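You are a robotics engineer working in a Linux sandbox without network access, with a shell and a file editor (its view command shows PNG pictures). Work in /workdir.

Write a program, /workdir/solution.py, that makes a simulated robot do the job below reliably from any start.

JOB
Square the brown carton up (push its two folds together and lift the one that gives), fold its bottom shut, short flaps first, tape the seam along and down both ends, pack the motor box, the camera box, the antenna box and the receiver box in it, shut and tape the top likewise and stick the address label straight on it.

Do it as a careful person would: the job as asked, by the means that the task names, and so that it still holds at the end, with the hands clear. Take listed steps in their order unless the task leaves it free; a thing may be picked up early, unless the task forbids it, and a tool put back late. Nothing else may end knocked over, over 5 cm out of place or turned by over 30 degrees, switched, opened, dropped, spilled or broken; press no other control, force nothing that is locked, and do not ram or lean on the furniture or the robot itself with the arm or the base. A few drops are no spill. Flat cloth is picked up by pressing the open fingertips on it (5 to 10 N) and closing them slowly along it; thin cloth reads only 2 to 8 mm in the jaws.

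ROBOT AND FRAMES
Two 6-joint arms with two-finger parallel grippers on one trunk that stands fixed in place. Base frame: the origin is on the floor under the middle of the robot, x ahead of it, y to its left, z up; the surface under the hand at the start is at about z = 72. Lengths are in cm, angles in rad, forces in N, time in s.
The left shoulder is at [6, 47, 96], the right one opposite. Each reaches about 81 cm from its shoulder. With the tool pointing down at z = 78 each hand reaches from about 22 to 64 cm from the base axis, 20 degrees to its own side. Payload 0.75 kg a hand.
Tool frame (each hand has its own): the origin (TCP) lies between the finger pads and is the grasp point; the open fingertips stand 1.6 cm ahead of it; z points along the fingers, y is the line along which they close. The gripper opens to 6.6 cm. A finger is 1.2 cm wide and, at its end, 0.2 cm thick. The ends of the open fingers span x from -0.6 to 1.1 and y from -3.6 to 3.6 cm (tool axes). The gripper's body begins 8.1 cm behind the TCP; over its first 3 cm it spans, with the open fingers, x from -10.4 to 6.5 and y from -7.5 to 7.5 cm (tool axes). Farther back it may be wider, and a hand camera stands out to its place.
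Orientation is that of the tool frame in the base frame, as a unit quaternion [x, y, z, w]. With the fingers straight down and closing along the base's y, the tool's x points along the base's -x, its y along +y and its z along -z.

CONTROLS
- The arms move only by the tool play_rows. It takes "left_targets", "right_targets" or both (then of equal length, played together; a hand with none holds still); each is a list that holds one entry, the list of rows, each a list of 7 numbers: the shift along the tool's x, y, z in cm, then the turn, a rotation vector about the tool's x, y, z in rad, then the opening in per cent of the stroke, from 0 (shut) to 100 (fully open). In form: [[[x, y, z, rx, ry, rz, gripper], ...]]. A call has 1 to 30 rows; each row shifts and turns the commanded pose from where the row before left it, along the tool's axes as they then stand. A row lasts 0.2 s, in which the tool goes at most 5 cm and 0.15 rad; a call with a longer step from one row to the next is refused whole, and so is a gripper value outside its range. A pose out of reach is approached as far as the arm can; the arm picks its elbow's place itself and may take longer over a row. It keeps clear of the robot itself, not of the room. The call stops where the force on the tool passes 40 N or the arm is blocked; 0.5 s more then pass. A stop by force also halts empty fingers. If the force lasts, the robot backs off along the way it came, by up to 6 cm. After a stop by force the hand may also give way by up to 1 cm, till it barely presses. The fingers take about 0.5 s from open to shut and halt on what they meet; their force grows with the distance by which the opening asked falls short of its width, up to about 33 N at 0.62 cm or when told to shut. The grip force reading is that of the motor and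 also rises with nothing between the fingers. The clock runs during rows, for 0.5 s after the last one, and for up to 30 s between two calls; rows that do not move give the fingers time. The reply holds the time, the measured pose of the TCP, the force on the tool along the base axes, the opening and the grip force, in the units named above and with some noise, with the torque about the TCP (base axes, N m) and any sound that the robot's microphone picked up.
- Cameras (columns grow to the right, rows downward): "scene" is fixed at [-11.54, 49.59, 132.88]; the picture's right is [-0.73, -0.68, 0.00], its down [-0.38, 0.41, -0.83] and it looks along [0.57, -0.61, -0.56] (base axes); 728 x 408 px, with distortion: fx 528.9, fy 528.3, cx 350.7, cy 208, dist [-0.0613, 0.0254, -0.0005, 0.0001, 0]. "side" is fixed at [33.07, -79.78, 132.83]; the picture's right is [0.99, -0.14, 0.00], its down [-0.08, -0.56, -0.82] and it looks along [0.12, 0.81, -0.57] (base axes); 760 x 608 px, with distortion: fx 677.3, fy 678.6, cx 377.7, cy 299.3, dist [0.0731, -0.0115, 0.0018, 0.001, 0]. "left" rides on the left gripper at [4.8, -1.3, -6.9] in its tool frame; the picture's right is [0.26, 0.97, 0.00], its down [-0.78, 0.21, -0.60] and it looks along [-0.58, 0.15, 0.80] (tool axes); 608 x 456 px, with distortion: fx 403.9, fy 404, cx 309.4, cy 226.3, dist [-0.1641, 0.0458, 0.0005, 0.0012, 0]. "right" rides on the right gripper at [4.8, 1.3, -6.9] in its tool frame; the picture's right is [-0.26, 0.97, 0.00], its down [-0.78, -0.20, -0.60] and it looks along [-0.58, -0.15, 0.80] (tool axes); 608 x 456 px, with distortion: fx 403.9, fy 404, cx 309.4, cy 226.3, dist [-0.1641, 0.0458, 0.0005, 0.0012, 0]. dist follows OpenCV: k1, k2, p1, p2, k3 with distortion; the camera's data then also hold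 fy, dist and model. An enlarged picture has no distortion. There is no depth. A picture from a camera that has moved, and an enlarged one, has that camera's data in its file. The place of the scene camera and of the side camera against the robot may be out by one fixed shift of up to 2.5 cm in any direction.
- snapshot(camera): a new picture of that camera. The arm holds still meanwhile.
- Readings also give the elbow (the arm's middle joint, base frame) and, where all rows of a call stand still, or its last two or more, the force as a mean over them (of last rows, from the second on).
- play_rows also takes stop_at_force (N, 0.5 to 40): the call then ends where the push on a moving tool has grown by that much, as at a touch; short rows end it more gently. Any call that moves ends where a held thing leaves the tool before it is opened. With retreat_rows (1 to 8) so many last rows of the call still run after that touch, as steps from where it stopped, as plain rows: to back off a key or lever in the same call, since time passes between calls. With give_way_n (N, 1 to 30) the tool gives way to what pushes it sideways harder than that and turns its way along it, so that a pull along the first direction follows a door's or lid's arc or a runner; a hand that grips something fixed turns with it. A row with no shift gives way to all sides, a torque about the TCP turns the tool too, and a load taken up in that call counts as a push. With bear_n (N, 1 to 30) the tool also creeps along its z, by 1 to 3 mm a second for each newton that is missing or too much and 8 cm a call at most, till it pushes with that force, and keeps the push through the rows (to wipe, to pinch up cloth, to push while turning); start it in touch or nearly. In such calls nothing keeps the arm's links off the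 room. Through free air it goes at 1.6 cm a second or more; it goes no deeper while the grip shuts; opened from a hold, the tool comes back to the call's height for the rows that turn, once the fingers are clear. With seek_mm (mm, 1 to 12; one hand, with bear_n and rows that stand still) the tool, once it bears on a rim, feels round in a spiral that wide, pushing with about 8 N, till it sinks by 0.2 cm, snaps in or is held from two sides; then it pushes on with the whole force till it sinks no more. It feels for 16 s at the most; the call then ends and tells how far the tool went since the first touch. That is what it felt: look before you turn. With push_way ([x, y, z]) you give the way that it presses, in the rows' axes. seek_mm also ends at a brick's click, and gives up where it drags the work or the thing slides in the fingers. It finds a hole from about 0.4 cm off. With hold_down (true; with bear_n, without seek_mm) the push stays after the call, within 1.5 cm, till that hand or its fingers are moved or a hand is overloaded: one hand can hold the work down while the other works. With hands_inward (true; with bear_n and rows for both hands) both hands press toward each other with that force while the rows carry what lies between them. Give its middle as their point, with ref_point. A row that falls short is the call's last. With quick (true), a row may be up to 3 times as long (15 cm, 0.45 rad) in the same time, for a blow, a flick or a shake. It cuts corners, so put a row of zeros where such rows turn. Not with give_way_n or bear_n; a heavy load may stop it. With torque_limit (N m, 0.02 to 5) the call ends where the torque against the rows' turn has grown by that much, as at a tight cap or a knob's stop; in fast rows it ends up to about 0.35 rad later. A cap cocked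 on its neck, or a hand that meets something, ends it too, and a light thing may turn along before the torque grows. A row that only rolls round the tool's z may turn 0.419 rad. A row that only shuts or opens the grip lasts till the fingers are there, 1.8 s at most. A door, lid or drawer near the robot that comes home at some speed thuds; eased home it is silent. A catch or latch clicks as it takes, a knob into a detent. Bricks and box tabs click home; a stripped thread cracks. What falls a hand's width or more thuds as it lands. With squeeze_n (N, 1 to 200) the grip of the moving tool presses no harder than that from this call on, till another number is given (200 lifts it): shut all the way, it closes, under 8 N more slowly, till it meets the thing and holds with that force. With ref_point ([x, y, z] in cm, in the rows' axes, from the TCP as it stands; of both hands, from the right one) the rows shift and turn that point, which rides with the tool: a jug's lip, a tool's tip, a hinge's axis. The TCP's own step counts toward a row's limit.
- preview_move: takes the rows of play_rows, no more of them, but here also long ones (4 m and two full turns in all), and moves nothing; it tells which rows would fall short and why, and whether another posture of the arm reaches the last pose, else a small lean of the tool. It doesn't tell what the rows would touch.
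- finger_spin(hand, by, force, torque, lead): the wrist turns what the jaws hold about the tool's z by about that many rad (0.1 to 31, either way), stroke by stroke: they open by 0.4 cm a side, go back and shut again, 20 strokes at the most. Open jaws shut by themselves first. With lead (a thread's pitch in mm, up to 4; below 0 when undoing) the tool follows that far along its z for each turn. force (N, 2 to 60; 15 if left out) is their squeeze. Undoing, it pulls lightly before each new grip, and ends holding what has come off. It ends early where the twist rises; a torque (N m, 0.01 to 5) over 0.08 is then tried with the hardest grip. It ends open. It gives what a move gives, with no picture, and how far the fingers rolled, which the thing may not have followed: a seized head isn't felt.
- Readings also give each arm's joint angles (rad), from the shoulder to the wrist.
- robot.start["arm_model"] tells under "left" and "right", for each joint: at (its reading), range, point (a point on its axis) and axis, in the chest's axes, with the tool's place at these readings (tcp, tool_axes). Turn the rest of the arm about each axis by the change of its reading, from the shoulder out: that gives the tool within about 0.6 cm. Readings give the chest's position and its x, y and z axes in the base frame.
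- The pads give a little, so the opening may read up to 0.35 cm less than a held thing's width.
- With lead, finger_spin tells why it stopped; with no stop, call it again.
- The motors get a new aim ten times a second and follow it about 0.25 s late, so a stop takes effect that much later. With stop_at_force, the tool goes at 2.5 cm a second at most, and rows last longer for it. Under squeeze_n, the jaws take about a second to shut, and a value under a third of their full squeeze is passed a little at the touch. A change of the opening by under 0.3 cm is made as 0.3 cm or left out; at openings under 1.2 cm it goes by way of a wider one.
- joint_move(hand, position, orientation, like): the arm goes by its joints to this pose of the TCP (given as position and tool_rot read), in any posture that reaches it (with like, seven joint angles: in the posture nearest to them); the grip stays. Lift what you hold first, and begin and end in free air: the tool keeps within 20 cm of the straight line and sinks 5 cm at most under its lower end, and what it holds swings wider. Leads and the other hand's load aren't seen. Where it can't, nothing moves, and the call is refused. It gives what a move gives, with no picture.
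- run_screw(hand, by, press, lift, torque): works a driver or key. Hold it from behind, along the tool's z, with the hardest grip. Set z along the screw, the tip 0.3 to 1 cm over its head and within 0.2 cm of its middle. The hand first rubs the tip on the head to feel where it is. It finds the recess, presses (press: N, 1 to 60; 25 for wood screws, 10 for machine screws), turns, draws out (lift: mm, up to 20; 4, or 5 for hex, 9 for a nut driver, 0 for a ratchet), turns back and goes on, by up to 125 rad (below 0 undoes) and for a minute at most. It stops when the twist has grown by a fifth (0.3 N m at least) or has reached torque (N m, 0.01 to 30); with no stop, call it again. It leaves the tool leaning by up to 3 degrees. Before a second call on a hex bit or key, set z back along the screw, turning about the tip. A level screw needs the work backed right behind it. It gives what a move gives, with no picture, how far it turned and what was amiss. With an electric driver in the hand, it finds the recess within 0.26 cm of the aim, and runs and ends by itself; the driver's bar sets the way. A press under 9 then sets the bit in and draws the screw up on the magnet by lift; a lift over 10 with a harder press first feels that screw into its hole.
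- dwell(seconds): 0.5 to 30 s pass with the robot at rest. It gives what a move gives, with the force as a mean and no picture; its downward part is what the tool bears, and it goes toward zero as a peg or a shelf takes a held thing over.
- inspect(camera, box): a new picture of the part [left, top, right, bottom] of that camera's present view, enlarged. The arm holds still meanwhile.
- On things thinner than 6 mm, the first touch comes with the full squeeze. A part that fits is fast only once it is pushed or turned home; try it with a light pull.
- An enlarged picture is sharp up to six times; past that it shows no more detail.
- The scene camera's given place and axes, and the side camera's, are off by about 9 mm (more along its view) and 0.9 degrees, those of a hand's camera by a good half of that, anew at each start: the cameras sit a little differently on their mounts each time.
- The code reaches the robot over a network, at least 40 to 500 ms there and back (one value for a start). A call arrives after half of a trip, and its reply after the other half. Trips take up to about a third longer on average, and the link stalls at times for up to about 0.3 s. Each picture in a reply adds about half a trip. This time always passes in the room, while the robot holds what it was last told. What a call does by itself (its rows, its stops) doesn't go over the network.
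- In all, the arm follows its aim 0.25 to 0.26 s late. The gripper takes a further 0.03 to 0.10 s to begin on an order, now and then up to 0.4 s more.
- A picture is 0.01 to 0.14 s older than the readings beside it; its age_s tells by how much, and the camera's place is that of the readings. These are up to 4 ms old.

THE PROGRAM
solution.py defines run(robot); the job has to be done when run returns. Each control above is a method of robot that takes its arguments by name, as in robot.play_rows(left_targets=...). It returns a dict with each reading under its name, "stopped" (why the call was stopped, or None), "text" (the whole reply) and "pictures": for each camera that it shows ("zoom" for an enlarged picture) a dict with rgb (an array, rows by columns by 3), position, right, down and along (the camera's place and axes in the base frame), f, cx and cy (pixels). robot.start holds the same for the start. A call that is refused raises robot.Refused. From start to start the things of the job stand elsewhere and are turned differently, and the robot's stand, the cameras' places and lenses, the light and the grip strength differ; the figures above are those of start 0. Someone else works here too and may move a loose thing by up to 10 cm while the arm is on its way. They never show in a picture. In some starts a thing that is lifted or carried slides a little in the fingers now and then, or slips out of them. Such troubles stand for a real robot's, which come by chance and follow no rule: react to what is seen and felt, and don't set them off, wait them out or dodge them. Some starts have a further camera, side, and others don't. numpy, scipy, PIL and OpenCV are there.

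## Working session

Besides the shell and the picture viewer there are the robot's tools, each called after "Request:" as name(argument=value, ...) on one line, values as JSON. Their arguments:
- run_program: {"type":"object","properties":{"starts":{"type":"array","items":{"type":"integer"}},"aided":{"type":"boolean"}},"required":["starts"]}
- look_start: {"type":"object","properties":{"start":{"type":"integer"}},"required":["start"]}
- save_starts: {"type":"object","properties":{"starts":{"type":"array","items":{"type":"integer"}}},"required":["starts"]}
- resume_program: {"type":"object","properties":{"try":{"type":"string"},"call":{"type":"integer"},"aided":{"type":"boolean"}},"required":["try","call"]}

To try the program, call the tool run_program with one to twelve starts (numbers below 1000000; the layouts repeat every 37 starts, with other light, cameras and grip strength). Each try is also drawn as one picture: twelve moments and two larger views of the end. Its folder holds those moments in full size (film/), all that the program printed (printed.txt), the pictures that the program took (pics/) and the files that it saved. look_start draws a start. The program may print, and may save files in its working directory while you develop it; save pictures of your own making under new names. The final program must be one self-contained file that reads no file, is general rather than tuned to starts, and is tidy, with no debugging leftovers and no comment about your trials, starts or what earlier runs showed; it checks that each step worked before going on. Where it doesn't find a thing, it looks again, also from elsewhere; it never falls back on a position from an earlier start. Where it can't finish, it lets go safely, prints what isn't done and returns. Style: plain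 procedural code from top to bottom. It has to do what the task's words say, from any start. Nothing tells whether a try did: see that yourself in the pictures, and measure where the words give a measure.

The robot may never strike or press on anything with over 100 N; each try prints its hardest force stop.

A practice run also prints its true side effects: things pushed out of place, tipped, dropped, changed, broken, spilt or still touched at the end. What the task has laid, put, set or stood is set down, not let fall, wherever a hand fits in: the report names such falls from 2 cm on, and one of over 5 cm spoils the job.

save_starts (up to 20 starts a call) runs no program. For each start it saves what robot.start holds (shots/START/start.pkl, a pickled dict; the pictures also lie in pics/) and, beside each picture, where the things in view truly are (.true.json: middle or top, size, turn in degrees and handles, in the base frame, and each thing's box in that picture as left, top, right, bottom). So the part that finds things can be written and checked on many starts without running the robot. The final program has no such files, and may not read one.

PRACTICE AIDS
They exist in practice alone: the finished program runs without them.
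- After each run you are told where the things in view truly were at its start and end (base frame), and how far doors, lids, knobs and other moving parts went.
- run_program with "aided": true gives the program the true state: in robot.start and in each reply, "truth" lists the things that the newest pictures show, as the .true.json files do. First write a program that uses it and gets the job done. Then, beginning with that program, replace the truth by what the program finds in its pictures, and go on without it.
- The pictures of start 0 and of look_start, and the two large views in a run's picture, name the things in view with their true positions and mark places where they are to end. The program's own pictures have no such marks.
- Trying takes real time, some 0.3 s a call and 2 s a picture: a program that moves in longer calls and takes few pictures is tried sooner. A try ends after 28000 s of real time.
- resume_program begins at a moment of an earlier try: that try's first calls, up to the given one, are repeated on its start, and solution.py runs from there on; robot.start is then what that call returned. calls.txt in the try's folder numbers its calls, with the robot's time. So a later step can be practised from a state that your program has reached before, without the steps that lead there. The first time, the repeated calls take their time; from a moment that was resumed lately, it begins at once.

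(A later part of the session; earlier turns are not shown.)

```bash
cd /workdir; cat src/2_sight.py; cat src/6_square.py
```

```text
# ---------------------------------------------------------------- pictures

LENS = {hand: vec(4.76, 1.26 * SIDE[hand], -8.52) for hand in HANDS}
GAZE = {hand: unit(vec(-0.58, -0.15 * SIDE[hand], 0.8)) for hand in HANDS}


def picture(hand):
    """A picture of a hand's camera without distortion, with the readings that belong to it."""
    shot = LINK["robot"].snapshot(camera=hand)["pictures"][hand]
    lens = np.array([[shot["f"], 0, shot["cx"]], [0, shot.get("fy", shot["f"]), shot["cy"]], [0, 0, 1]])
    rgb = cv2.undistort(shot["rgb"], lens, np.asarray(shot.get("dist", np.zeros(5)), float))
    axes = Rotation.from_matrix(np.column_stack([shot["right"], shot["down"], shot["along"]])).as_matrix()
    view = dict(hand=hand, rgb=rgb, lens=lens, read=(read_joints(hand), np.asarray(shot["position"], float), axes),
                arms={arm: (read_joints(arm), width(arm)) for arm in HANDS})
    place(view, ARM[hand]["offset"], ARM[hand]["mount"])
    hide_arms(view, 14 if "white" in ARM[hand] else 30)
    return view


def hide_arms(view, margin):
    parts = [body(hand, q + ARM[hand]["offset"], opening) for hand, (q, opening) in view["arms"].items()]
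    own = HANDS.index(view["hand"])
    view["hidden"] = cover(view, parts[own][:2] + parts[own][7:], margin) | cover(view, parts[1 - own], margin // 2)


def place(view, offset, mount):
    """Work out where the camera truly was, given the joints' offsets and the error of its mount."""
    q, eye, axes = view["read"]
    read_tip, read_tool = forward(view["hand"], q)
    tip, tool = forward(view["hand"], q + offset)
    view["eye"] = tip + tool @ (read_tool.T @ (eye - read_tip) + mount[:3])
    view["axes"] = tool @ read_tool.T @ axes @ cv2.Rodrigues(mount[3:])[0]


def project(view, points):
    seen = (points - view["eye"]) @ view["axes"]
    return (seen / np.maximum(seen[..., 2:], 0.5)) @ view["lens"][:2].T


def rays(view, pixels):
    return np.column_stack([pixels, np.ones(len(pixels))]) @ np.linalg.inv(view["lens"]).T @ view["axes"].T


def cover(view, shapes, margin=0, scale=1.0):
    """A mask of the pixels that convex sets of points cover."""
    mask = np.zeros([round(side * scale) for side in view["rgb"].shape[:2]], np.uint8)
    for points in shapes:
        points = points[(points - view["eye"]) @ view["axes"][:, 2] > 0.5]
        if len(points) > 2:
            pixels = np.clip((project(view, points) + 0.5) * scale - 0.5, -4000, 4000)
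            cv2.fillConvexPoly(mask, cv2.convexHull(np.round(pixels * 8).astype(np.int32)), 1, shift=3)
    return cv2.dilate(mask, np.ones((2 * margin + 1,) * 2, np.uint8)) > 0 if margin else mask > 0


# ---------------------------------------------------------------- calibration

def landmarks(view):
    grey = cv2.resize(cv2.cvtColor(view["rgb"], cv2.COLOR_RGB2GRAY), None, fx=2, fy=2, interpolation=cv2.INTER_CUBIC)
    mask = cv2.resize((~view["hidden"]).astype(np.uint8), grey.shape[::-1], interpolation=cv2.INTER_NEAREST)
    marks, looks = cv2.SIFT_create(1500, contrastThreshold=0.02).detectAndCompute(grey, mask)
    if len(marks) < 2:
        return np.zeros((0, 3)), None
    pixels = (np.array([mark.pt for mark in marks]) - 0.75) / 2
    return rays(view, pixels) @ view["axes"], looks


def crossing(eyes0, rays0, eyes1, rays1):
    """Where pairs of rays come nearest, and by what angle they miss each other."""
    rays0, rays1 = (r / np.linalg.norm(r, axis=1, keepdims=True) for r in (rays0, rays1))
    base, normal = eyes1 - eyes0, np.cross(rays0, rays1)
    square = (normal**2).sum(1) + 1e-9
    depth = (np.cross(base, rays1) * normal).sum(1) / square
    spread = np.sqrt((np.cross(base, rays0)**2).sum(1) + (np.cross(base, rays1)**2).sum(1))
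    return eyes0 + rays0 * depth[:, None], (base * normal).sum(1) / spread


def pair_landmarks(views):
    """Rows of (first view, second view, ray in the first, ray in the second) for landmarks seen twice."""
    marks, pairs = [landmarks(view) for view in views], []
    for i, j in itertools.combinations(range(len(views)), 2):
        if marks[i][1] is None or marks[j][1] is None or norm(views[i]["eye"] - views[j]["eye"]) < 3:
            continue
        alike = np.array([(a.queryIdx, a.trainIdx) for a, b in cv2.BFMatcher().knnMatch(marks[i][1], marks[j][1], k=2)
                          if a.distance < 0.72 * b.distance], int).reshape(-1, 2)
        first, second = marks[i][0][alike[:, 0]], marks[j][0][alike[:, 1]]
        points, miss = crossing(views[i]["eye"], first @ views[i]["axes"].T, views[j]["eye"], second @ views[j]["axes"].T)
        likely = (np.abs(miss) < 0.14) & (np.abs(points[:, 2] - TABLE - 10) < 35) & (points[:, 0] > 10)
        if likely.sum() >= 10:
            first, second = first[likely], second[likely]
            fits = cv2.findEssentialMat(first[:, :2], second[:, :2], np.eye(3), cv2.RANSAC, 0.999, 0.003)[1]
            if fits is not None and fits.sum() >= 10:
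                kept = np.flatnonzero(fits)
                pairs += [(i, j, *first[k], *second[k]) for k in kept[::1 + len(kept) // 120]]
    return np.array(pairs).reshape(-1, 8)


def calibrate(views):
    """Find the joints' offsets and the cameras' mount errors that make all views agree.

    Returns the landmarks' places, or None where the pictures do not settle it.
    """
    pairs = pair_landmarks(views)
    if len(pairs) < 150:
        return None
    i, j = pairs[:, :2].astype(int).T
    usual = np.tile(np.r_[np.radians([0.7, 0.7, 0.9, 2.5, 2.5, 2.5]), [0.5] * 3, [0.009] * 3], 2)

    def cross(x):
        for view in views:
            errors = (x * usual).reshape(2, 2, 6)[HANDS.index(view["hand"])]
            place(view, *errors)
        eyes, axes = (np.array([view[key] for view in views]) for key in ("eye", "axes"))
        return crossing(eyes[i], np.einsum("nij,nj->ni", axes[i], pairs[:, 2:5]), eyes[j], np.einsum("nij,nj->ni", axes[j], pairs[:, 5:]))

    x = np.zeros(24)
    for noise in (0.05, 0.02, 0.008, 0.004, 0.002, 0.0015):
        def misfit(x):
            miss = cross(x)[1] / noise
            return np.r_[np.sign(miss) * np.sqrt(np.log1p(miss**2)), x]
        x = least_squares(misfit, x, method="lm", max_nfev=150).x
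    points, miss = cross(x)
    good = np.abs(miss) < 0.003
    if good.mean() < 0.6:
        return None
    for hand, (offset, mount) in zip(HANDS, (x * usual).reshape(2, 2, 6)):
        ARM[hand]["q"] = ARM[hand]["q"] + offset - ARM[hand]["offset"]
        ARM[hand].update(offset=offset, mount=mount)
    for view in views:
        hide_arms(view, 14)
    for hand in HANDS:
        shades = np.vstack([shade(view)[~view["hidden"][::2, ::2]] for view in views if view["hand"] == hand])
        ARM[hand]["white"] = np.median(shades[(shades[:, 2] > 70) & (np.hypot(*shades.T[:2]) < 0.25)], axis=0)
    return points[good]


# ---------------------------------------------------------------- matching shapes to colours

# hue, its spread either way (degrees) and the least strength, in the plane of log(red/green) and log(blue/green)
COLOURS = dict(brown=(-55, 16, 0.23), orange=(-57, 22, 0.3), red=(-4, 20, 0.17), yellow=(-81, 14, 0.28),
               green=(-147, 26, 0.13), blue=(130, 30, 0.28))


def shade(view):
    """A half-size picture of log(red/green), log(blue/green) and brightness."""
    red, green, blue = cv2.split(cv2.resize(view["rgb"].astype(np.float32), None, fx=0.5, fy=0.5, interpolation=cv2.INTER_AREA) + 5)
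    return np.dstack([np.log(red / green), np.log(blue / green), (red + green + blue) / 3])


def filled(likeness, span):
    """A colour's map with the print and glare filled in that lie between patches less than a span of pixels apart."""
    _, patches, stats, _ = cv2.connectedComponentsWithStats((likeness > 0.2).astype(np.uint8))
    mask = (patches > 0) & (stats[patches, cv2.CC_STAT_AREA] >= 5)
    count, groups = cv2.connectedComponents(cv2.dilate(mask.astype(np.uint8), np.ones((span, span), np.uint8)))
    inside = np.full(likeness.shape, -1, np.float32)
    for group in range(1, count):
        cv2.fillConvexPoly(inside, cv2.convexHull(np.argwhere(mask & (groups == group))[:, ::-1].astype(np.int32)), 0.6)
    return np.maximum(likeness, inside)


def solid(likeness):
    """A colour's map with everything filled in that it encloses."""
    outlines, _ = cv2.findContours((likeness > 0).astype(np.uint8), cv2.RETR_EXTERNAL, cv2.CHAIN_APPROX_SIMPLE)
    inside = cv2.drawContours(np.zeros(likeness.shape, np.uint8), outlines, -1, 1, cv2.FILLED)
    return np.where(cv2.erode(inside, np.ones((3, 3), np.uint8)), 1, likeness)


def tint(view, colour):
    """From -1 to 1, how much each pixel of the half-size picture has a colour; 0 where an arm hides it."""
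    if colour not in view:
        white = ARM[view["hand"]]["white"]
        a, b, light = np.moveaxis(shade(view) - white * (1, 1, 0), -1, 0)
        strength = np.hypot(a, b)
        if colour.endswith(" box"):
            likeness = filled(tint(view, colour[:-4]), 51 if "close" in view else 21)
        elif colour == "carton":
            likeness = solid(tint(view, "brown"))
        elif colour in COLOURS:
            hue, spread, least = COLOURS[colour]
            off = np.abs(wrap(np.degrees(np.arctan2(b, a)) - hue))
            likeness = np.minimum.reduce([(spread - off) / 5, (strength / least - 1) * 3, (light - 16) / 5])
        elif colour == "white":
            likeness = np.minimum((light / white[2] - 0.85) * 5, (0.19 - strength) * 15)
        else:
            likeness = np.minimum((0.68 - light / white[2]) * 8, (0.4 - strength) * 10)
        view[colour] = (np.clip(likeness, -1, 1) * ~view["hidden"][::2, ::2]).astype(np.float32)
    return view[colour]


def agreement(views, layers):
    """The sum of the tints under coloured shapes, listed from front to back, and the number of pixels that show."""
    total = count = 0
    for view in views:
        free = ~view["hidden"][::2, ::2]
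        for colour, shapes in layers:
            mask = cover(view, shapes, scale=0.5) & free
            total, count, free = total + tint(view, colour)[mask].sum(), count + np.count_nonzero(mask), free & ~mask
    return total, count


def fit(views, model, guesses, steps, bonus=0.0):
    """The values for which a model's shapes best cover their colours, and their mean tint there.

    The bonus makes up for print and glare, which leave parts of a thing without its colour.
    """
    guesses, steps = np.atleast_2d(guesses).astype(float), np.diag(steps)
    views = [view for view in views if agreement([view], model(*guesses[0]))[1] > 40]

    def misfit(x):
        total, count = agreement(views, model(*x @ steps))
        return -total - bonus * count

    def improve(x, size):
        simplex = x + np.vstack([0 * x, size * np.eye(len(x))])
        return minimize(misfit, x, method="Nelder-Mead", options=dict(initial_simplex=simplex, xatol=0.04, fatol=np.inf, maxfev=250)).x

    best = min((improve(x, 1) for x in guesses @ np.linalg.inv(steps)), key=misfit)
    best = improve(improve(best, -0.6), 0.25) @ steps
    total, count = agreement(views, model(*best))
    return best, total / (count + 100)


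def in_view(views, parts):
    """Whether the pictures between them show most of the corners of some blocks."""
    points = np.vstack([corners(part) for part in parts])
    shown = np.zeros(len(points), bool)
    for view in views:
        columns, rows = np.clip(project(view, points) + 1, 0, np.add(view["hidden"].shape[::-1], 1)).astype(int).T
        shown |= ~np.pad(view["hidden"], 1, constant_values=True)[rows, columns]
    return shown.mean() >= 0.7


def spot(views, height, patches, middle, radius, yaws):
    """Search the plane at a height for a pattern of coloured rectangles (colour, x, y, length, width, weight).

    Returns x, y and yaw of the best place within a radius of the middle.
    """
    cell, rim = 0.5, int(max(np.hypot(abs(x) + length / 2, abs(y) + wide / 2) for _, x, y, length, wide, _ in patches) * 2) + 1
    line = np.arange(-int(radius / cell) - rim, int(radius / cell) + rim + 1) * cell
    ground = np.stack(np.meshgrid(middle[0] + line, middle[1] + line, [height], indexing="ij"), -1)[:, :, 0]
    pixels = [((project(view, ground) - 0.5) / 2).astype(np.float32) for view in views]
    maps = {}
    for colour in {patch[0] for patch in patches}:
        layers = [cv2.remap(tint(view, colour), where, None, cv2.INTER_LINEAR) for view, where in zip(views, pixels)]
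        maps[colour] = sum(layers) / (sum(np.abs(layer) for layer in layers) + 0.5)
    near = np.stack(np.meshgrid(*[np.arange(-rim, rim + 1) * cell] * 2, indexing="ij"), -1)
    outside = np.hypot(*np.meshgrid(line, line)) > radius
    found = []
    for yaw in yaws:
        local, score = near @ turn(Z, yaw)[:2, :2], 0
        for colour, x, y, length, wide, weight in patches:
            inside = (np.abs(local - (x, y)) < (length / 2, wide / 2)).all(-1).astype(np.float32)
            score = score + weight * cv2.filter2D(maps[colour], -1, inside / inside.sum())
        i, j = np.unravel_index(np.argmax(score - 99 * outside), outside.shape)
        found.append((score[i, j], *ground[i, j, :2], yaw))
    return np.array(max(found)[1:])


# ---------------------------------------------------------------- squaring the carton up

PIVOT, SWING, FRONT_WALL = 11.0, 14.9, 7.6
OVERFOLD = 135


def locate_flat_carton():
    middle = JOB["flat carton"][0]
    locate("carton", lambda views, radius: find_flat_carton(views, middle, radius), HANDS, middle, 46)
    middle, yaw = JOB["flat carton"]
    x, y, _ = middle - FRONT_WALL * heading(yaw)
    JOB["carton"] = dict(x=x, y=y, yaw=yaw, lying=True, shear=2, **UNFOLDED)


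def locate_carton(*free):
    """Look at the carton with the free hands; returns its middle and u."""
    middle, axes = carton_frame(JOB["carton"])
    line = None if JOB["carton"]["lying"] else axes[:, 0] * np.sign(-axes[1, 0])
    locate("carton", partial(find_carton, free), [hand for hand in HANDS if not busy(hand)], middle, 42, line)
    return carton_frame(JOB["carton"])[0], heading(JOB["carton"]["yaw"])


def carton_foot():
    """The point of the table under the carton's lowest wall or its bottom, and u."""
    return vec(JOB["carton"]["x"], JOB["carton"]["y"], TABLE), heading(JOB["carton"]["yaw"])


def stop_pose(foot, u, back=0.0, lean=32):
    """The left hand's shut fingertips at the left fold of the carton whose lower wall has its middle at `foot`."""
    return foot - (PIVOT + 0.2 + back) * u + 0.15 * Z, frame(u * sin(lean) - Z * cos(lean), -u)


def right_fold(foot, u, shear):
    return foot + (PIVOT + SWING * cos(shear)) * u + (CARD + SWING * sin(shear)) * Z


def lift_pose(foot, u, shear, back=0.0):
    """The right hand's fingertips side by side, their edges on the right fold."""
    return right_fold(foot, u, shear) + (0.4 + back) * u - 0.55 * Z, frame(-u * sin(24) - Z * cos(24), np.cross(u, Z))


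def astride_pose(foot, u, shear, back=0.0, down=0.7):
    """The right hand astride the right fold: one finger on the wall below it and the other on the wall above."""
    tool = frame(-u * sin(28) - Z * cos(28), -u)
    return right_fold(foot, u, shear) + back * u - down * Z + tool @ vec(0, 1.8, np.interp(shear, (60, 90), (1, 0))), tool


def clamp_pose(hand, point, u, roll, tilt, back=0.0):
    """Fingertips on an end wall, on the line through a point; at roll 0 the hand's back camera is up, at 90 away from the robot."""
    s = SIDE[hand]
    return point + s * (LENGTH / 2 - 0.2 + back) * u, frame(-s * u * cos(tilt) - Z * sin(tilt), -s * turn(u, -roll) @ np.cross(Z, u))


def squaring_room(middle, yaw):
    """How much room the carton and the hands have to square it up at a place."""
    u = heading(yaw)
    foot = middle - FRONT_WALL * u
    folded = carton_faces(dict(x=foot[0], y=foot[1], yaw=yaw, lying=True, shear=OVERFOLD, **UNFOLDED))
    edges = np.linspace(folded, np.roll(folded, 1, axis=1), 9).reshape(-1, 3)
    rooms = [gap(edges, ("table", "carton")),
             clearance("left", [stop_pose(foot, u, 1.5), stop_pose(foot, u, -1), stop_pose(foot, u, 1.5, 45)], 0, ("carton",)),
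             clearance("right", [lift_pose(foot, u, shear, 1.5) for shear in (2, 20, 50, 88)], 2.4, ("carton",)),
             clearance("right", [astride_pose(foot, u, shear, 2) for shear in (25, 60, 100, OVERFOLD)], 3.6, ("carton",))]
    rooms += [clearance(hand, [clamp_pose(hand, foot + 7.8 * Z, u, 12, 7, back) for back in (0, 3)], 0, ("carton",)) for hand in HANDS]
    return min(rooms)


def pressing(hand, point, place):
    """The pose in which a hand's shut fingertips bear on a point of the flat carton when that lies at a place."""
    middle, yaw = place
    tip = middle + turn(Z, yaw) @ point
    outward = unit((tip - shoulder(hand)) * (1, 1, 0))
    lean = np.interp(norm(tip - shoulder(hand)), (57, 66), (0, 14))
    return tip, frame(outward * sin(lean) - Z * cos(lean), np.cross(Z, outward))


def drag(points, places):
    """Slide the flat carton through places; `points` tells for one or both hands where they bear on it."""
    poses = [{hand: pressing(hand, point, place) for hand, point in points.items()} for place in places]
    travel({hand: (inverse(hand, *above(*poses[0][hand], 5)) if hand in points else REST, 0) for hand in HANDS})
    move({hand: at(tip + 1.2 * Z) for hand, (tip, _) in poses[0].items()})
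    settle(*points, within=0.4)
    stages = [{hand: at(tip, push=-5 * Z) for hand, (tip, _) in poses[0].items()}] * 2
    for before, after in zip(poses, poses[1:]):
        stages.append({hand: at(tip, tool, push=3 * unit(tip - before[hand][0]) - 5 * Z) for hand, (tip, tool) in after.items()})
    move(*stages, speed=1.2)
    move({hand: at(push=NONE) for hand in points}, {hand: at(*above(*poses[-1][hand], 5)) for hand in points})


def place_flat_carton():
    """Slide the flat carton to where it lies across the robot with room all round."""
    goals = [(vec(x, y, TABLE), yaw) for x in (39.5, 37.5, 41.5) for y in range(-16, -35, -2) for yaw in (-90, -83, -97)]
    rooms = [min(squaring_room(*goal), 3) for goal in goals]
    for _ in range(6):
        locate_flat_carton()
        middle, yaw = JOB["flat carton"]
        merits = [clear - 0.04 * norm(place - middle) - 0.15 * abs(place[0] - 39.5) - 0.04 * abs(turned + 90)
                  for clear, (place, turned) in zip(rooms, goals)]
        goal, turned = goals[np.argmax(merits)]
        if abs(yaw + 90) < 13 and 35.5 < middle[0] < 46 and squaring_room(middle, yaw) > min(1.5, max(rooms) - 0.7):
            return
        places = [(middle + (goal - middle) * k, yaw + (turned - yaw) * k) for k in np.linspace(0, 1, 7)]
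        ways = []
        for point in (vec(-15, v, 0.8) for v in (0, -4.5, 4.5, -9, 9)):
            good = [tip[0] > 31 and clearance("left", [(tip, tool), above(tip, tool, 5)], 0, ("carton",)) > 1
                    for tip, tool in (pressing("left", point, place) for place in places)]
            ways.append(((good + [False]).index(False), point))
        count, point = max(ways, key=lambda way: way[0])
        if count >= 3:
            drag({"left": point, "right": vec(7, 0, 1.15)}, places[:count])
        else:
            toward = goal - middle if norm(goal - middle) > 3 else 4 * Y
            drag({"right": vec(1, 0, 1.15)}, [(middle + toward * k, yaw) for k in (0, 0.2, 1)])
    raise Trouble("the flat carton does not slide to where there is room")


def open_carton():
    """Push the two folds together and lift the right one till the walls stand upright; returns whether it gave.

    It gives only when the fingertips bear on the cut edge of the card, so their height is taken from a touch on the table.
    """
    foot, u = carton_foot()
    starts = {"left": stop_pose(foot, u, 0.9), "right": lift_pose(foot, u, 2, 1.3)}
    reach({hand: at(*above(*start, 7), opening) for (hand, start), opening in zip(starts.items(), (0, 2.4))})
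    move({hand: at(tip + 1.5 * Z) for hand, (tip, _) in starts.items()})
    settle(*HANDS)
    move({hand: at(tip - 0.45 * Z) for hand, (tip, _) in starts.items()}, speed=0.6)
    stop, start = (tip + (pose(hand)[0] - tip) * Z for hand, (tip, _) in starts.items())
    rise = 0.16
    for _ in range(4):
        move({"left": at(stop + 0.05 * Z, push=NONE), "right": at(start + rise * Z, push=NONE)}, {"right": at(start + rise * Z - 0.7 * u)})
        settle("right", within=0.06)
        move({"right": at(start + rise * Z - 3 * u)}, {"left": at(push=3 * u), "right": at(push=-3 * u)}, speed=0.6)
        error = (pose("right")[0] - start)[2] - 0.24
        if abs(error) < 0.11:
            break
        rise -= 0.8 * error
    span = norm(pose("right")[0] - pose("left")[0])
    nose = pose("right")[0] - 0.6 * u - right_fold(foot, u, 2)

    def stages(shears, forces):
        tips = [right_fold(foot, u, shear) + nose for shear in shears]
        return [{"left": at(push=force * u), "right": at(tip, push=force * unit(stop - tip))} for tip, force in zip(tips, forces)]

    move(*stages((2, 6, 12, 18, 24, 32, 40), (10, 14, 15, 12, 9, 6, 4)), speed=0.7)
    gave = 1.1 < span - norm(pose("right")[0] - pose("left")[0]) < 3.6
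    if gave:
        move(*stages(range(48, 89, 8), [4] * 6), *stages(range(80, 23, -8), [1] * 8), speed=1.3)
    else:
        move(*stages((30, 15, 4), (3, 3, 1)), speed=1.3)
    move({hand: at(aim(hand)[0] + 2.5 * SIDE[hand] * u + Z, push=NONE) for hand in HANDS})
    return gave


def raise_carton():
    """Push the half-open carton just past upright against the left hand and bear down on it with the right."""
    (foot, u), shear = carton_foot(), JOB["carton"]["shear"]
    reach({"left": at(*above(*stop_pose(foot, u, 1, 45), 7), 0), "right": at(*above(*astride_pose(foot, u, shear, 2), 6), 3.6)})
    move({"left": at(stop_pose(foot, u, 0.7)[0] + 1.5 * Z), "right": at(*above(*astride_pose(foot, u, shear, 2), 1))})
    settle(*HANDS)
    foot = foot - 0.5 * u
    move({"left": at(stop_pose(foot, u, 0.2)[0], push=-2 * Z), "right": at(*astride_pose(foot, u, shear, 2))}, speed=0.7)
    move(*[{"left": at(push=4 * u - 2 * Z),
            "right": at(*astride_pose(foot, u, angle, -0.3), push=-5 * u - np.interp(angle, (75, 97), (2, 11)) * Z)}
           for angle in np.linspace(shear, 97, 9)], speed=1.1)
    move({"left": at(push=NONE), "right": at(push=-4 * u - 13 * Z)}, speed=0.6)
    shift("left", -8 * u + 14 * Z)
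    set_carton(x=foot[0], y=foot[1], shear=97)


def overfold_carton():
    """Fold the carton over the other way, so that it springs back nearer to square."""
    if JOB["carton"]["shear"] < 70:
        raise_carton()
    else:
        (foot, u), shear = carton_foot(), JOB["carton"]["shear"]
        reach({"right": at(*above(*astride_pose(foot, u, shear, 1.5), 4), 3.6)})
        move({"right": at(*astride_pose(foot, u, shear, 0.6, 0))}, {"right": at(*astride_pose(foot, u, shear, 0.3, 0.5), push=-8 * Z)}, speed=0.8)
    (foot, u), shear = carton_foot(), JOB["carton"]["shear"]
    over = [at(*astride_pose(foot, u, angle, np.interp(angle, (97, 120), (0, 1)), 0.6), push=-np.interp(angle, (102, 125), (13, 5)) * Z)
            for angle in np.linspace(shear + 3, OVERFOLD, 10)]
    back = [at(*astride_pose(foot, u, angle, 1.4 + (OVERFOLD - angle) / 30, 0.8 - (OVERFOLD - angle) / 40), push=NONE)
            for angle in range(OVERFOLD - 5, 84, -10)]
    crease = [at(push=-12 * Z)] * 25
    move(*[{"right": target} for target in over + crease + back + [at(back[-1][0] + 5 * u + 3 * Z)]], speed=1.4)
    set_carton(shear=85)


def open_up():
    for _ in range(5):
        place_flat_carton()
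        if open_carton():
            return set_carton(shear=30)
    raise Trouble("the carton's fold does not give")


def square_up():
    for least in (88.5, 88.5, 88, 87, 86, 86, 86):
        locate_carton("shear")
        if JOB["carton"]["shear"] > least:
            return
        overfold_carton()
    raise Trouble("the carton does not stay square")
```

```bash
cd /workdir/dev; cat bench.py; echo ------; cat t26.py; echo -----; cat t3.py; echo ----; cat ex; cat harness.py; cat r; cat mk
```

```text
from ld import *
def world(s):
    T=things(s); WORLD.clear(); JOB.clear(); WORLD["table"] = [block((0, 0, TABLE - 20), np.eye(3), (400, 400, 40))]; WORLD["deck"] = [block((DECK_FRONT - 25, 0, DECK - 10), np.eye(3), (50, 130, 20))]
    for h in HANDS: ARM[h]=dict(load=None,q=REST,opening=OPEN,push=NONE,holds=None,point=NONE)
    t=T['address label']; x,y=t['centre'][:2]; yaw=t['yaw']+90
    WORLD['label']=placed(x,y,LABEL_HEIGHT,yaw,[((0,0,0),(9,6,0.05))]); WORLD['feeder']=placed(x,y,LABEL_HEIGHT,yaw,[((3.8, 0, -3.75), (12, 11.8, 7.5))]); JOB['label']=vec(x,y,LABEL_HEIGHT),yaw
    if 'red tape gun' in T: t=T['red tape gun']; WORLD['gun']=gun_parts(vec(*t['centre']),turn(Z,t['yaw']))
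    return T
if __name__=='__main__':
    B={}
    for s in range(37): world(s); choose_bench(); B.setdefault(tuple(JOB['bench'][:2].astype(int).tolist()),[]).append(s)
    print(B)
------
from bench import *
world(13)
for x in (36,38,40,42):
  for y in (-8,-11,-13,-15,-17,-19):
    out=[]
    for yaw in (-97,-90,-83):
        u=heading(yaw); m=vec(x,y,84.6); r=''
        for h in HANDS:
            st=[short_flap_stage(m,u,-20,2,2)]+[short_flap_stage(m,u,a) for a in range(-17,176,8)]+[short_flap_stage(m,u,100,1),short_flap_stage(m,u,60,3),short_flap_stage(m,u,60,3,8)]
            qs=[inverse(h,*s[h][:2]) for s in st]
            bad=[i for i,q in enumerate(qs) if q is None]
            r+=h[0]+(str(bad[0])+'-'+str(bad[-1]) if bad else ' %.2f'%min(ease(h,q) for q in qs))+' '
        out.append(r)
    print(x,y,' | '.join(out))
-----
from bench import *
import io,contextlib
import ld
def _r(t): raise StopIteration
ld.reach=_r
for s in range(37):
    world(s); choose_bench(); b=JOB['bench']; out=[]
    for st,a,ch in ((dict(lying=True),(0.3*Z,),{}),(dict(lying=False,near=60,far=60,left=90,right=90),(vec(-1.1,0,0.3),),{**UNFOLDED,'under':90}),(dict(lying=True,under=90),(1.4*Z,),{})):
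        JOB.pop('carton',0); set_carton(**{**dict(x=b[0],y=b[1] if ch or 'under' in st else -18,yaw=-90,shear=90),**UNFOLDED,**st}); o=io.StringIO(); t=time.time()
        with contextlib.redirect_stdout(o):
            try: roll_carton(*a,**ch)
            except (StopIteration,Trouble): pass
        out.append(re.sub(r"np.float64|'left': |'right': |ways| |(?<=\.\d)\d+",'',o.getvalue().strip()))
    print(s,b[:2],*out,'%.1f'%(time.time()-t))
----
#!/bin/bash
# ex script.py : run a script in the sources' own namespace
cd /workdir/dev; python3 -c "
exec(open('ld.py').read())
exec(compile(open('$1').read().replace('from ld import *',''),'$1','exec'))" "${@:2}"


# ================= development harness
import pickle, time, traceback
np.set_printoptions(precision=2,suppress=True,linewidth=200)
DEV=dict(T={},n=0,views=[],fresh={},t0=time.time())
def _note(r):
    DEV['fresh']={t['name']:t for t in r.get('truth') or []}
    for n,t in DEV['fresh'].items(): DEV['T'][n]=dict(t,at=r.get('time_s',LINK.get('reply',{}).get('time_s',0)))
class Spy:
    def __init__(s,robot): s.robot=robot; s.start=robot.start; s.Refused=robot.Refused; _note(robot.start)
    def __getattr__(s,name):
        f=getattr(s.robot,name)
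        def g(**k):
            DEV['n']+=1; t0=time.time(); r=f(**k); _note(r)
            if time.time()-t0>60:
                print('SLOW call',DEV['n'],name,'%.0f s'%(time.time()-t0)); DEV['slow']=DEV.get('slow',0)+time.time()-t0; DEV['troubles'].append('slow@%d'%DEV['n'])
                if DEV['slow']>400: raise SystemExit('SLOW')
            for l in r.get('text','').split('\n'):
                if l.startswith('heard'): print('     ',r.get('time_s'),l[:90])
            if r.get('stopped'): print('     ',r['time_s'],'STOP',r['stopped'])
            return r
        return g
_picture=picture
def picture(hand):
    v=_picture(hand)
    d={k:x for k,x in v.items() if k in('hand','lens','read','eye','axes','arms')}
    d.update(jpg=cv2.imencode('.png',v['rgb'])[1],hid=np.packbits(v['hidden']),truth=dict(DEV['T']),fresh=list(DEV['fresh']),t=LINK['reply']['time_s'],n=DEV['n'],
             q={h:read_joints(h) for h in HANDS},w={h:width(h) for h in HANDS},ARM={h:dict(ARM[h]) for h in HANDS},WORLD=dict(WORLD),tag=DEV.get('tag'),job={k:x for k,x in JOB.items()})
    pickle.dump(d,open('view_%04d.pkl'%DEV['n'],'wb'))
    return v
def checkpoint(name):
    pickle.dump(dict(ARM=ARM,WORLD=WORLD,JOB=JOB,reply={k:v for k,v in LINK['reply'].items() if k!='pictures'},n=DEV['n'],T=DEV['T']),open(f'ck_{name}.pkl','wb'))
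    print(f'CHECKPOINT {name} call {DEV["n"]} t={LINK["reply"]["time_s"]} real={time.time()-DEV["t0"]:.0f}')
def restore(robot,path):
    c=pickle.load(open('/workdir/runs/'+path,'rb')); WORLD.clear(); ARM.update(c['ARM']); WORLD.update(c['WORLD']); JOB.update(c['JOB']); DEV.update(n=c['n'],T=c['T'])
    LINK.update(robot=Spy(robot),reply=c['reply'],heard=[]); k=JOB.get('carton',{})
    for h in HANDS: ARM[h].setdefault('holds',None)
    d=max(norm(np.subtract(robot.start[h+'_position'],c['reply'][h+'_position'])) for h in HANDS)
    if d>1: raise SystemExit('REPLAY DIVERGED %.1f'%d)
    if 'short' in k: k.update(left=k['short'],right=k.pop('short'),near=k['long'],far=k.pop('long'))
def show(tag,*hs):
    r=LINK['reply']
    for h in hs or HANDS:
        p=pose(h)[0]; print(f"   {tag} t={r['time_s']} {h[0]} p={p.round(1)} p-aim={p-aim(h)[0]} lag={(lag(h)*1000).round().astype(int)} F={np.round(r[h+'_contact_force'])} w={width(h)}")
def spy(cam='scene'):
    LINK['robot'].snapshot(camera=cam)
def angles():
    T=DEV['T']; ab={'left':'L','right':'R','front':'F','back':'B','bottom':'b','top':'t','wall':'W','flap':''}; now=LINK['reply']['time_s']
    c=T.get('brown carton',{})
    print('   carton',c.get('centre'),c.get('yaw'),c.get('tilt'),' '.join(''.join(ab[w] for w in n.split()[2:])+('=%g' if t['at']>=now-0.5 else '~%g')%t['now'] for n,t in sorted(T.items()) if 'now' in t and n.startswith('brown') and ('top' if JOB['carton']['under'] else 'bottom') in n))
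def now(): return LINK['reply']['time_s']
def _watch(fn,key,truth,period,off=lambda t:0,dyaw=0):
    f=globals()[fn]
    def g(*a):
        t0=time.process_time(); ok=f(*a); k=key or a[0]; t=DEV['T'].get(truth or k)
        if not ok: print('    ',now(),fn,k,'NOT FOUND q=%.2f'%DEV.get('q',9))
        elif t: print('    ',now(),k,'err',(JOB[k][0]-t['centre']-off(t))[:2].round(1),'yaw %.1f'%wrap(JOB[k][1]-t['yaw']-dyaw,90 if k=='motor box' else period),'q=%.2f'%DEV.get('q',9),'cpu %.1f'%(time.process_time()-t0),'' if (truth or k) in DEV['fresh'] else '(old)')
        return ok
    globals()[fn]=g
_fit=fit
def fit(*a,**k):
    r=_fit(*a,**k); DEV['q']=r[1]; return r
_watch('find_box',None,None,180); _watch('find_flat_carton','flat carton','brown carton',360,lambda t:7.6*heading(t['yaw']))
_watch('find_label','label','address label',360,dyaw=90); _watch('find_gun','gun','red tape gun',360)
_fc=find_carton
def find_carton(*a):
    t0=time.process_time(); ok=_fc(*a); c=JOB['carton']; t=DEV['T'].get('brown carton'); m,ax=carton_frame(c); e=''
    if t and 'brown carton' in DEV['fresh']:
        fronts=[m+sg*(BREADTH/2-0.18)*(ax@heading(c['shear'])) for sg in(1,-1)]; e=min((f-t['centre'] for f in fronts),key=norm).round(1); e=f"err {e} yaw {wrap(c['yaw']-t['yaw'],180):.1f}"
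    print('    ',now(),'carton','' if ok else 'NOT FOUND',' '.join('%s %.1f'%(k,c[k]) for k in('x','y','yaw')),*('%s%.0f'%(k[0].upper(),c[k]) for k in a[0]),e,'q=%.2f cpu %.1f'%(DEV['q'],time.process_time()-t0)); return ok
MOCK=__import__('os').getcwd()=='/tmp/mock'
_print=print; _log=open('log.txt','w',buffering=1); DEV.update(depth=0,seen={},skip=None,troubles=[],stop=None,ck=None)
def print(*a,**k):
    _print(*a,file=_log,**k)
    if MOCK or DEV.get('loud'): _print(*a)
_run,_attempt,_connect=run,attempt,connect
class Enough(Exception): pass
def attempt(step,*a):
    if DEV['depth'] or step is let_go: return _attempt(_noting(step),*a) if step is not let_go else _attempt(step,*a)
    n=step.__name__; DEV['seen'][n]=DEV['seen'].get(n,0)+1; tag=n+str(DEV['seen'][n])
    if DEV['skip']:
        if DEV['skip']!=tag and not (n=='park_box' and DEV['skip'].startswith(n)): return
        DEV['skip']=None; restore(LINK['robot'].robot,DEV['ck'])
    elif DEV['stop']==tag: raise Enough()
    else: checkpoint(tag)
    DEV['depth']+=1; DEV['step']=tag
    try: return _attempt(_noting(step),*a)
    finally:
        DEV['depth']-=1
        if 'carton' in JOB and not MOCK: angles()
def _noting(step):
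    def f(*a):
        try: return step(*a)
        except (Trouble,LINK['robot'].Refused) as e:
            tb=traceback.extract_tb(e.__traceback__); DEV['troubles'].append('%s@%d %s: %s'%(DEV['step'],DEV['n'],'>'.join(x.name for x in tb[2:5]),str(e)[:60]))
            print('TROUBLE',now(),'call',DEV['n'],' > '.join('%s:%d'%(x.name,x.lineno) for x in tb[1:]),e)
            if not MOCK: spy(); show('at')
            raise
    f.__name__=step.__name__; return f
def connect(robot):
    if DEV['ck']: restore(robot,DEV['ck'])
    else: _connect(Spy(robot))
def whole(robot,ck=None,stop=None):
    DEV.update(ck=ck,skip=ck and ck.split('/ck_')[1][:-4],stop=stop); _run(robot); checkpoint('end')
def run(robot):
    try: main(robot)
    except Enough: checkpoint(DEV['stop'])
    except Exception:
        e=traceback.format_exc(); print(e); _print(e[-500:])
    _print('END',DEV.get('step'),'t',LINK['reply']['time_s'],'calls',DEV['n'],'real %.0f'%(time.time()-DEV['t0']),*['\n '+t for t in DEV['troubles'][:6]])
if __import__('os').getcwd()=='/tmp/mock':
    def locate(name,find,hands,point,far,line=None):
        postures={hand: ARM[hand]["q"] if hand in hands or busy(hand) else REST for hand in HANDS}
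        for hand in hands:
            q,eye=viewpoint(hand,point,far,postures[OTHER[hand]],[],line)
            if q is None: print('MOCK: no viewpoint',name,hand)
            else: postures[hand]=q
        travel({hand: (q, OPEN) for hand, q in postures.items() if not busy(hand)})
        if name=='carton' and JOB.get('carton',{}).get('shear',0)>80: set_carton(shear=90)
        return []
    def settle(*a,**k): pass
    def learn(hand): pass
    def spy(cam=0): pass
    def angles(): pass
    def check_hold(*a): pass
def true_carton():
    t=DEV['T']['brown carton']; c=JOB['carton']; m,ax=carton_frame(c); yaw=c['yaw']+wrap(t['yaw']-c['yaw'],180); u=heading(yaw); v=np.cross(Z,u)
    return min((np.array(t['centre'])+sg*7.65*v for sg in(1,-1)),key=lambda p:norm(p-m)),u,v
def see(tag):
    spy(); t=DEV['T']['red tape gun']; c=np.array(t['centre']); d=c-t['handles'][0]; tip,tool=pose('right'); old='' if 'red tape gun' in DEV['fresh'] else 'OLD'
    if 'hung' in JOB and ARM['right']['load'] is not None:
        gz=unit(np.cross(d,tool[:,1])); gx=turn(gz,-10.3)@unit(d); gy=np.cross(gz,gx); P=c+14.4*gx-5.05*gy; l=gx@tool; s=''
        if 'carton' in JOB: M,u,v=true_carton(); r=P-M-5.5*Z; s='uvz %s'%vec(r@u,r@v,r[2]).round(1)
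        print('  %s t=%s roller'%(tag,now()),s,'swivel %.1f (%.1f) play %.1f'%(np.degrees(np.arctan2(l[0],l[2])),JOB['hung'][0],np.degrees(np.arcsin(l[1]))),'off model',((P-tip)@tool-ARM['right']['point']).round(1),'F',np.round(LINK['reply']['right_contact_force']),'w',width('right'),'grip',LINK['reply']['right_grasp_force'],old)
    else: print('  ',tag,'gun',t['centre'],t['yaw'],t.get('tilt'),old)
def tapes():
    for n,t in DEV['T'].items():
        if 'tape' in n and n!='red tape gun': print('   TAPE',{k:x for k,x in t.items() if k!='box'})
if __import__('os').getcwd()=='/tmp/mock':
    def find_gun(*a): return True
    def find_box(*a): return True
    def find_label(*a): return True
    def picture(h): return {}
    def measure_gun(): note_gun(float(__import__('os').environ.get('SW',-6)),1.8,0.9)
    def check_gun(): pass
    def see(t): pass
    def pose(hand): return aim(hand)
def log():
    if __import__('os').getcwd()=='/tmp/mock': return
    spy(); M,u,v=true_carton(); print('   M',M,'yaw %.0f'%bearing(u),'tilt',DEV['T']['brown carton']['tilt'],*[f"{h[0]} uvz={((pose(h)[0]-M)@np.column_stack([u,v,Z])).round(1)} err={(pose(h)[0]-aim(h)[0]).round(1)}" for h in HANDS])
def gunlog(tag):
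    if __import__('os').getcwd()=='/tmp/mock': return
    spy(); t=DEV['T']['red tape gun']; tip,tool=pose('right'); print('  ',tag,'handle in tool',((np.array(t['handles'][0])-tip)@tool).round(1),'centre',((np.array(t['centre'])-tip)@tool).round(1),'c',t['centre'],'yaw',t['yaw'],'tilt',t.get('tilt'),'w',width('right'),'err',(tip-aim('right')[0]).round(1),'F',np.round(LINK['reply']['right_contact_force']),'' if 'red tape gun' in DEV['fresh'] else 'OLD')
def boxes():
    if __import__('os').getcwd()=='/tmp/mock': return
    M,u,v=true_carton()
    for n in BOXES:
        t=DEV['T'][n]; print('   ',n,((np.array(t['centre'])-M)@np.column_stack([u,v,Z])+(0,0,M[2]-BOXES[n][1][2]/2)).round(1),'yaw %.0f'%wrap(t['yaw']-bearing(u),180),'tilt',t.get('tilt'),'' if n in DEV['fresh'] else 'OLD',end=';')
    print()
def lab(tag):
    if __import__('os').getcwd()=='/tmp/mock': return
    spy(); t=DEV['T']['address label']; M,u,v=true_carton(); ax=np.column_stack([u,v,Z])
    print('   label',tag,((np.array(t['centre'])-M)@ax).round(1),'askew %.0f'%wrap(t['yaw']+90-bearing(u),180),'tilt',t.get('tilt'),t.get('foot_top_z'),'left tip',((pose('left')[0]-M)@ax).round(1),'M',M.round(1),'' if 'address label' in DEV['fresh'] else 'OLD')
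if __import__('os').getcwd()=='/tmp/mock':
    def sees_laid_label(slope): JOB["laid"]=label_place(JOB["pinch"][0]),0; return True
    def agreement(*a): return 1,1
def twlog(tag,plan):
    if __import__('os').getcwd()=='/tmp/mock': return
    spy(); t=DEV['T']['brown carton']; u=heading(t['yaw']); d=lambda f:f('left')[0]-f('right')[0]; m=lambda f:(f('left')[0]+f('right')[0])/2
    print('   tw',tag,'plan %.1f'%plan,'true-plan %.1f'%wrap(t['yaw']-plan,180),'hands-aim %.1f'%wrap(bearing(d(pose))-bearing(d(aim))),'span %.1f'%(norm(d(pose))-norm(d(aim))),'mid err',(m(pose)-m(aim)).round(1),'mid',m(pose).round(1),'true',(t['centre']+7.65*np.cross(u,Z)).round(1))
def flog(tag):
    if MOCK: return
    spy(); M,u,v=true_carton(); print('  ',tag,*[f"{h[0]} err={((pose(h)[0]-aim(h)[0])@np.column_stack([u,v,Z])).round(1)}" for h in HANDS],end=''); angles()
_play=play
def play(tracks,**o):
    k=DEV.get('film')
    if not k or MOCK or o: return _play(tracks,**o)
    n=max(len(t) for t in tracks.values())
    for i in range(0,n,k):
        _play({h:t[i:i+k] or t[-1:] for h,t in tracks.items()}); T=DEV['T']
        if ARM['right']['holds']==('gun',): see('f%d'%DEV['n']); continue
        spy(); c=T['brown carton']
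        print('   film',DEV['n'],c['centre'],c['yaw'],c['tilt'],'S',T.get('brown carton right wall',{}).get('now'),*[f"{h[0]} {pose(h)[0].round(1)} e{(pose(h)[0]-aim(h)[0]).round(1)}" for h in HANDS])
def filmed(name,k):
    f=globals()[name]
    def g(*a,**kw):
        DEV['film']=k
        try: return f(*a,**kw)
        finally: DEV['film']=0
    g.__name__=name; globals()[name]=g
_travel=travel
def travel(g):
    k=DEV.get('film'); DEV['film']=0
    try: return _travel(g)
    finally: DEV['film']=k
_settle=settle
def settle(*a,**kw):
    k=DEV.get('film'); DEV['film']=0
    try: return _settle(*a,**kw)
    finally: DEV['film']=k
#!/bin/bash
# r [ck [stop]] : build the whole-job dev version; FILM="name:rows ..." films steps
cd /workdir; python3 - "$@" > dev/m0.py <<'P'
import sys,os
a=sys.argv[1:]+['','']
print("def main(robot):")
for f in os.environ.get('FILM','').split(): print("    filmed(%r,%s)"%tuple(f.split(':')))
print("    DEV['loud']=%r; whole(robot,%r,%r)"%(bool(os.environ.get('LOUD')),a[0] if a[0] not in('','-') else None,a[1] or None))
P
dev/mk dev/m0.py
#!/bin/bash
cd /workdir; (for f in $(ls src/[0-9]*.py | LC_ALL=C sort); do cat $f; done; if [ -n "$1" ]; then cat dev/harness.py "$@"; fi) > solution.py; python3 -c "import ast;ast.parse(open('solution.py').read())"; date +%H:%M:%S
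```

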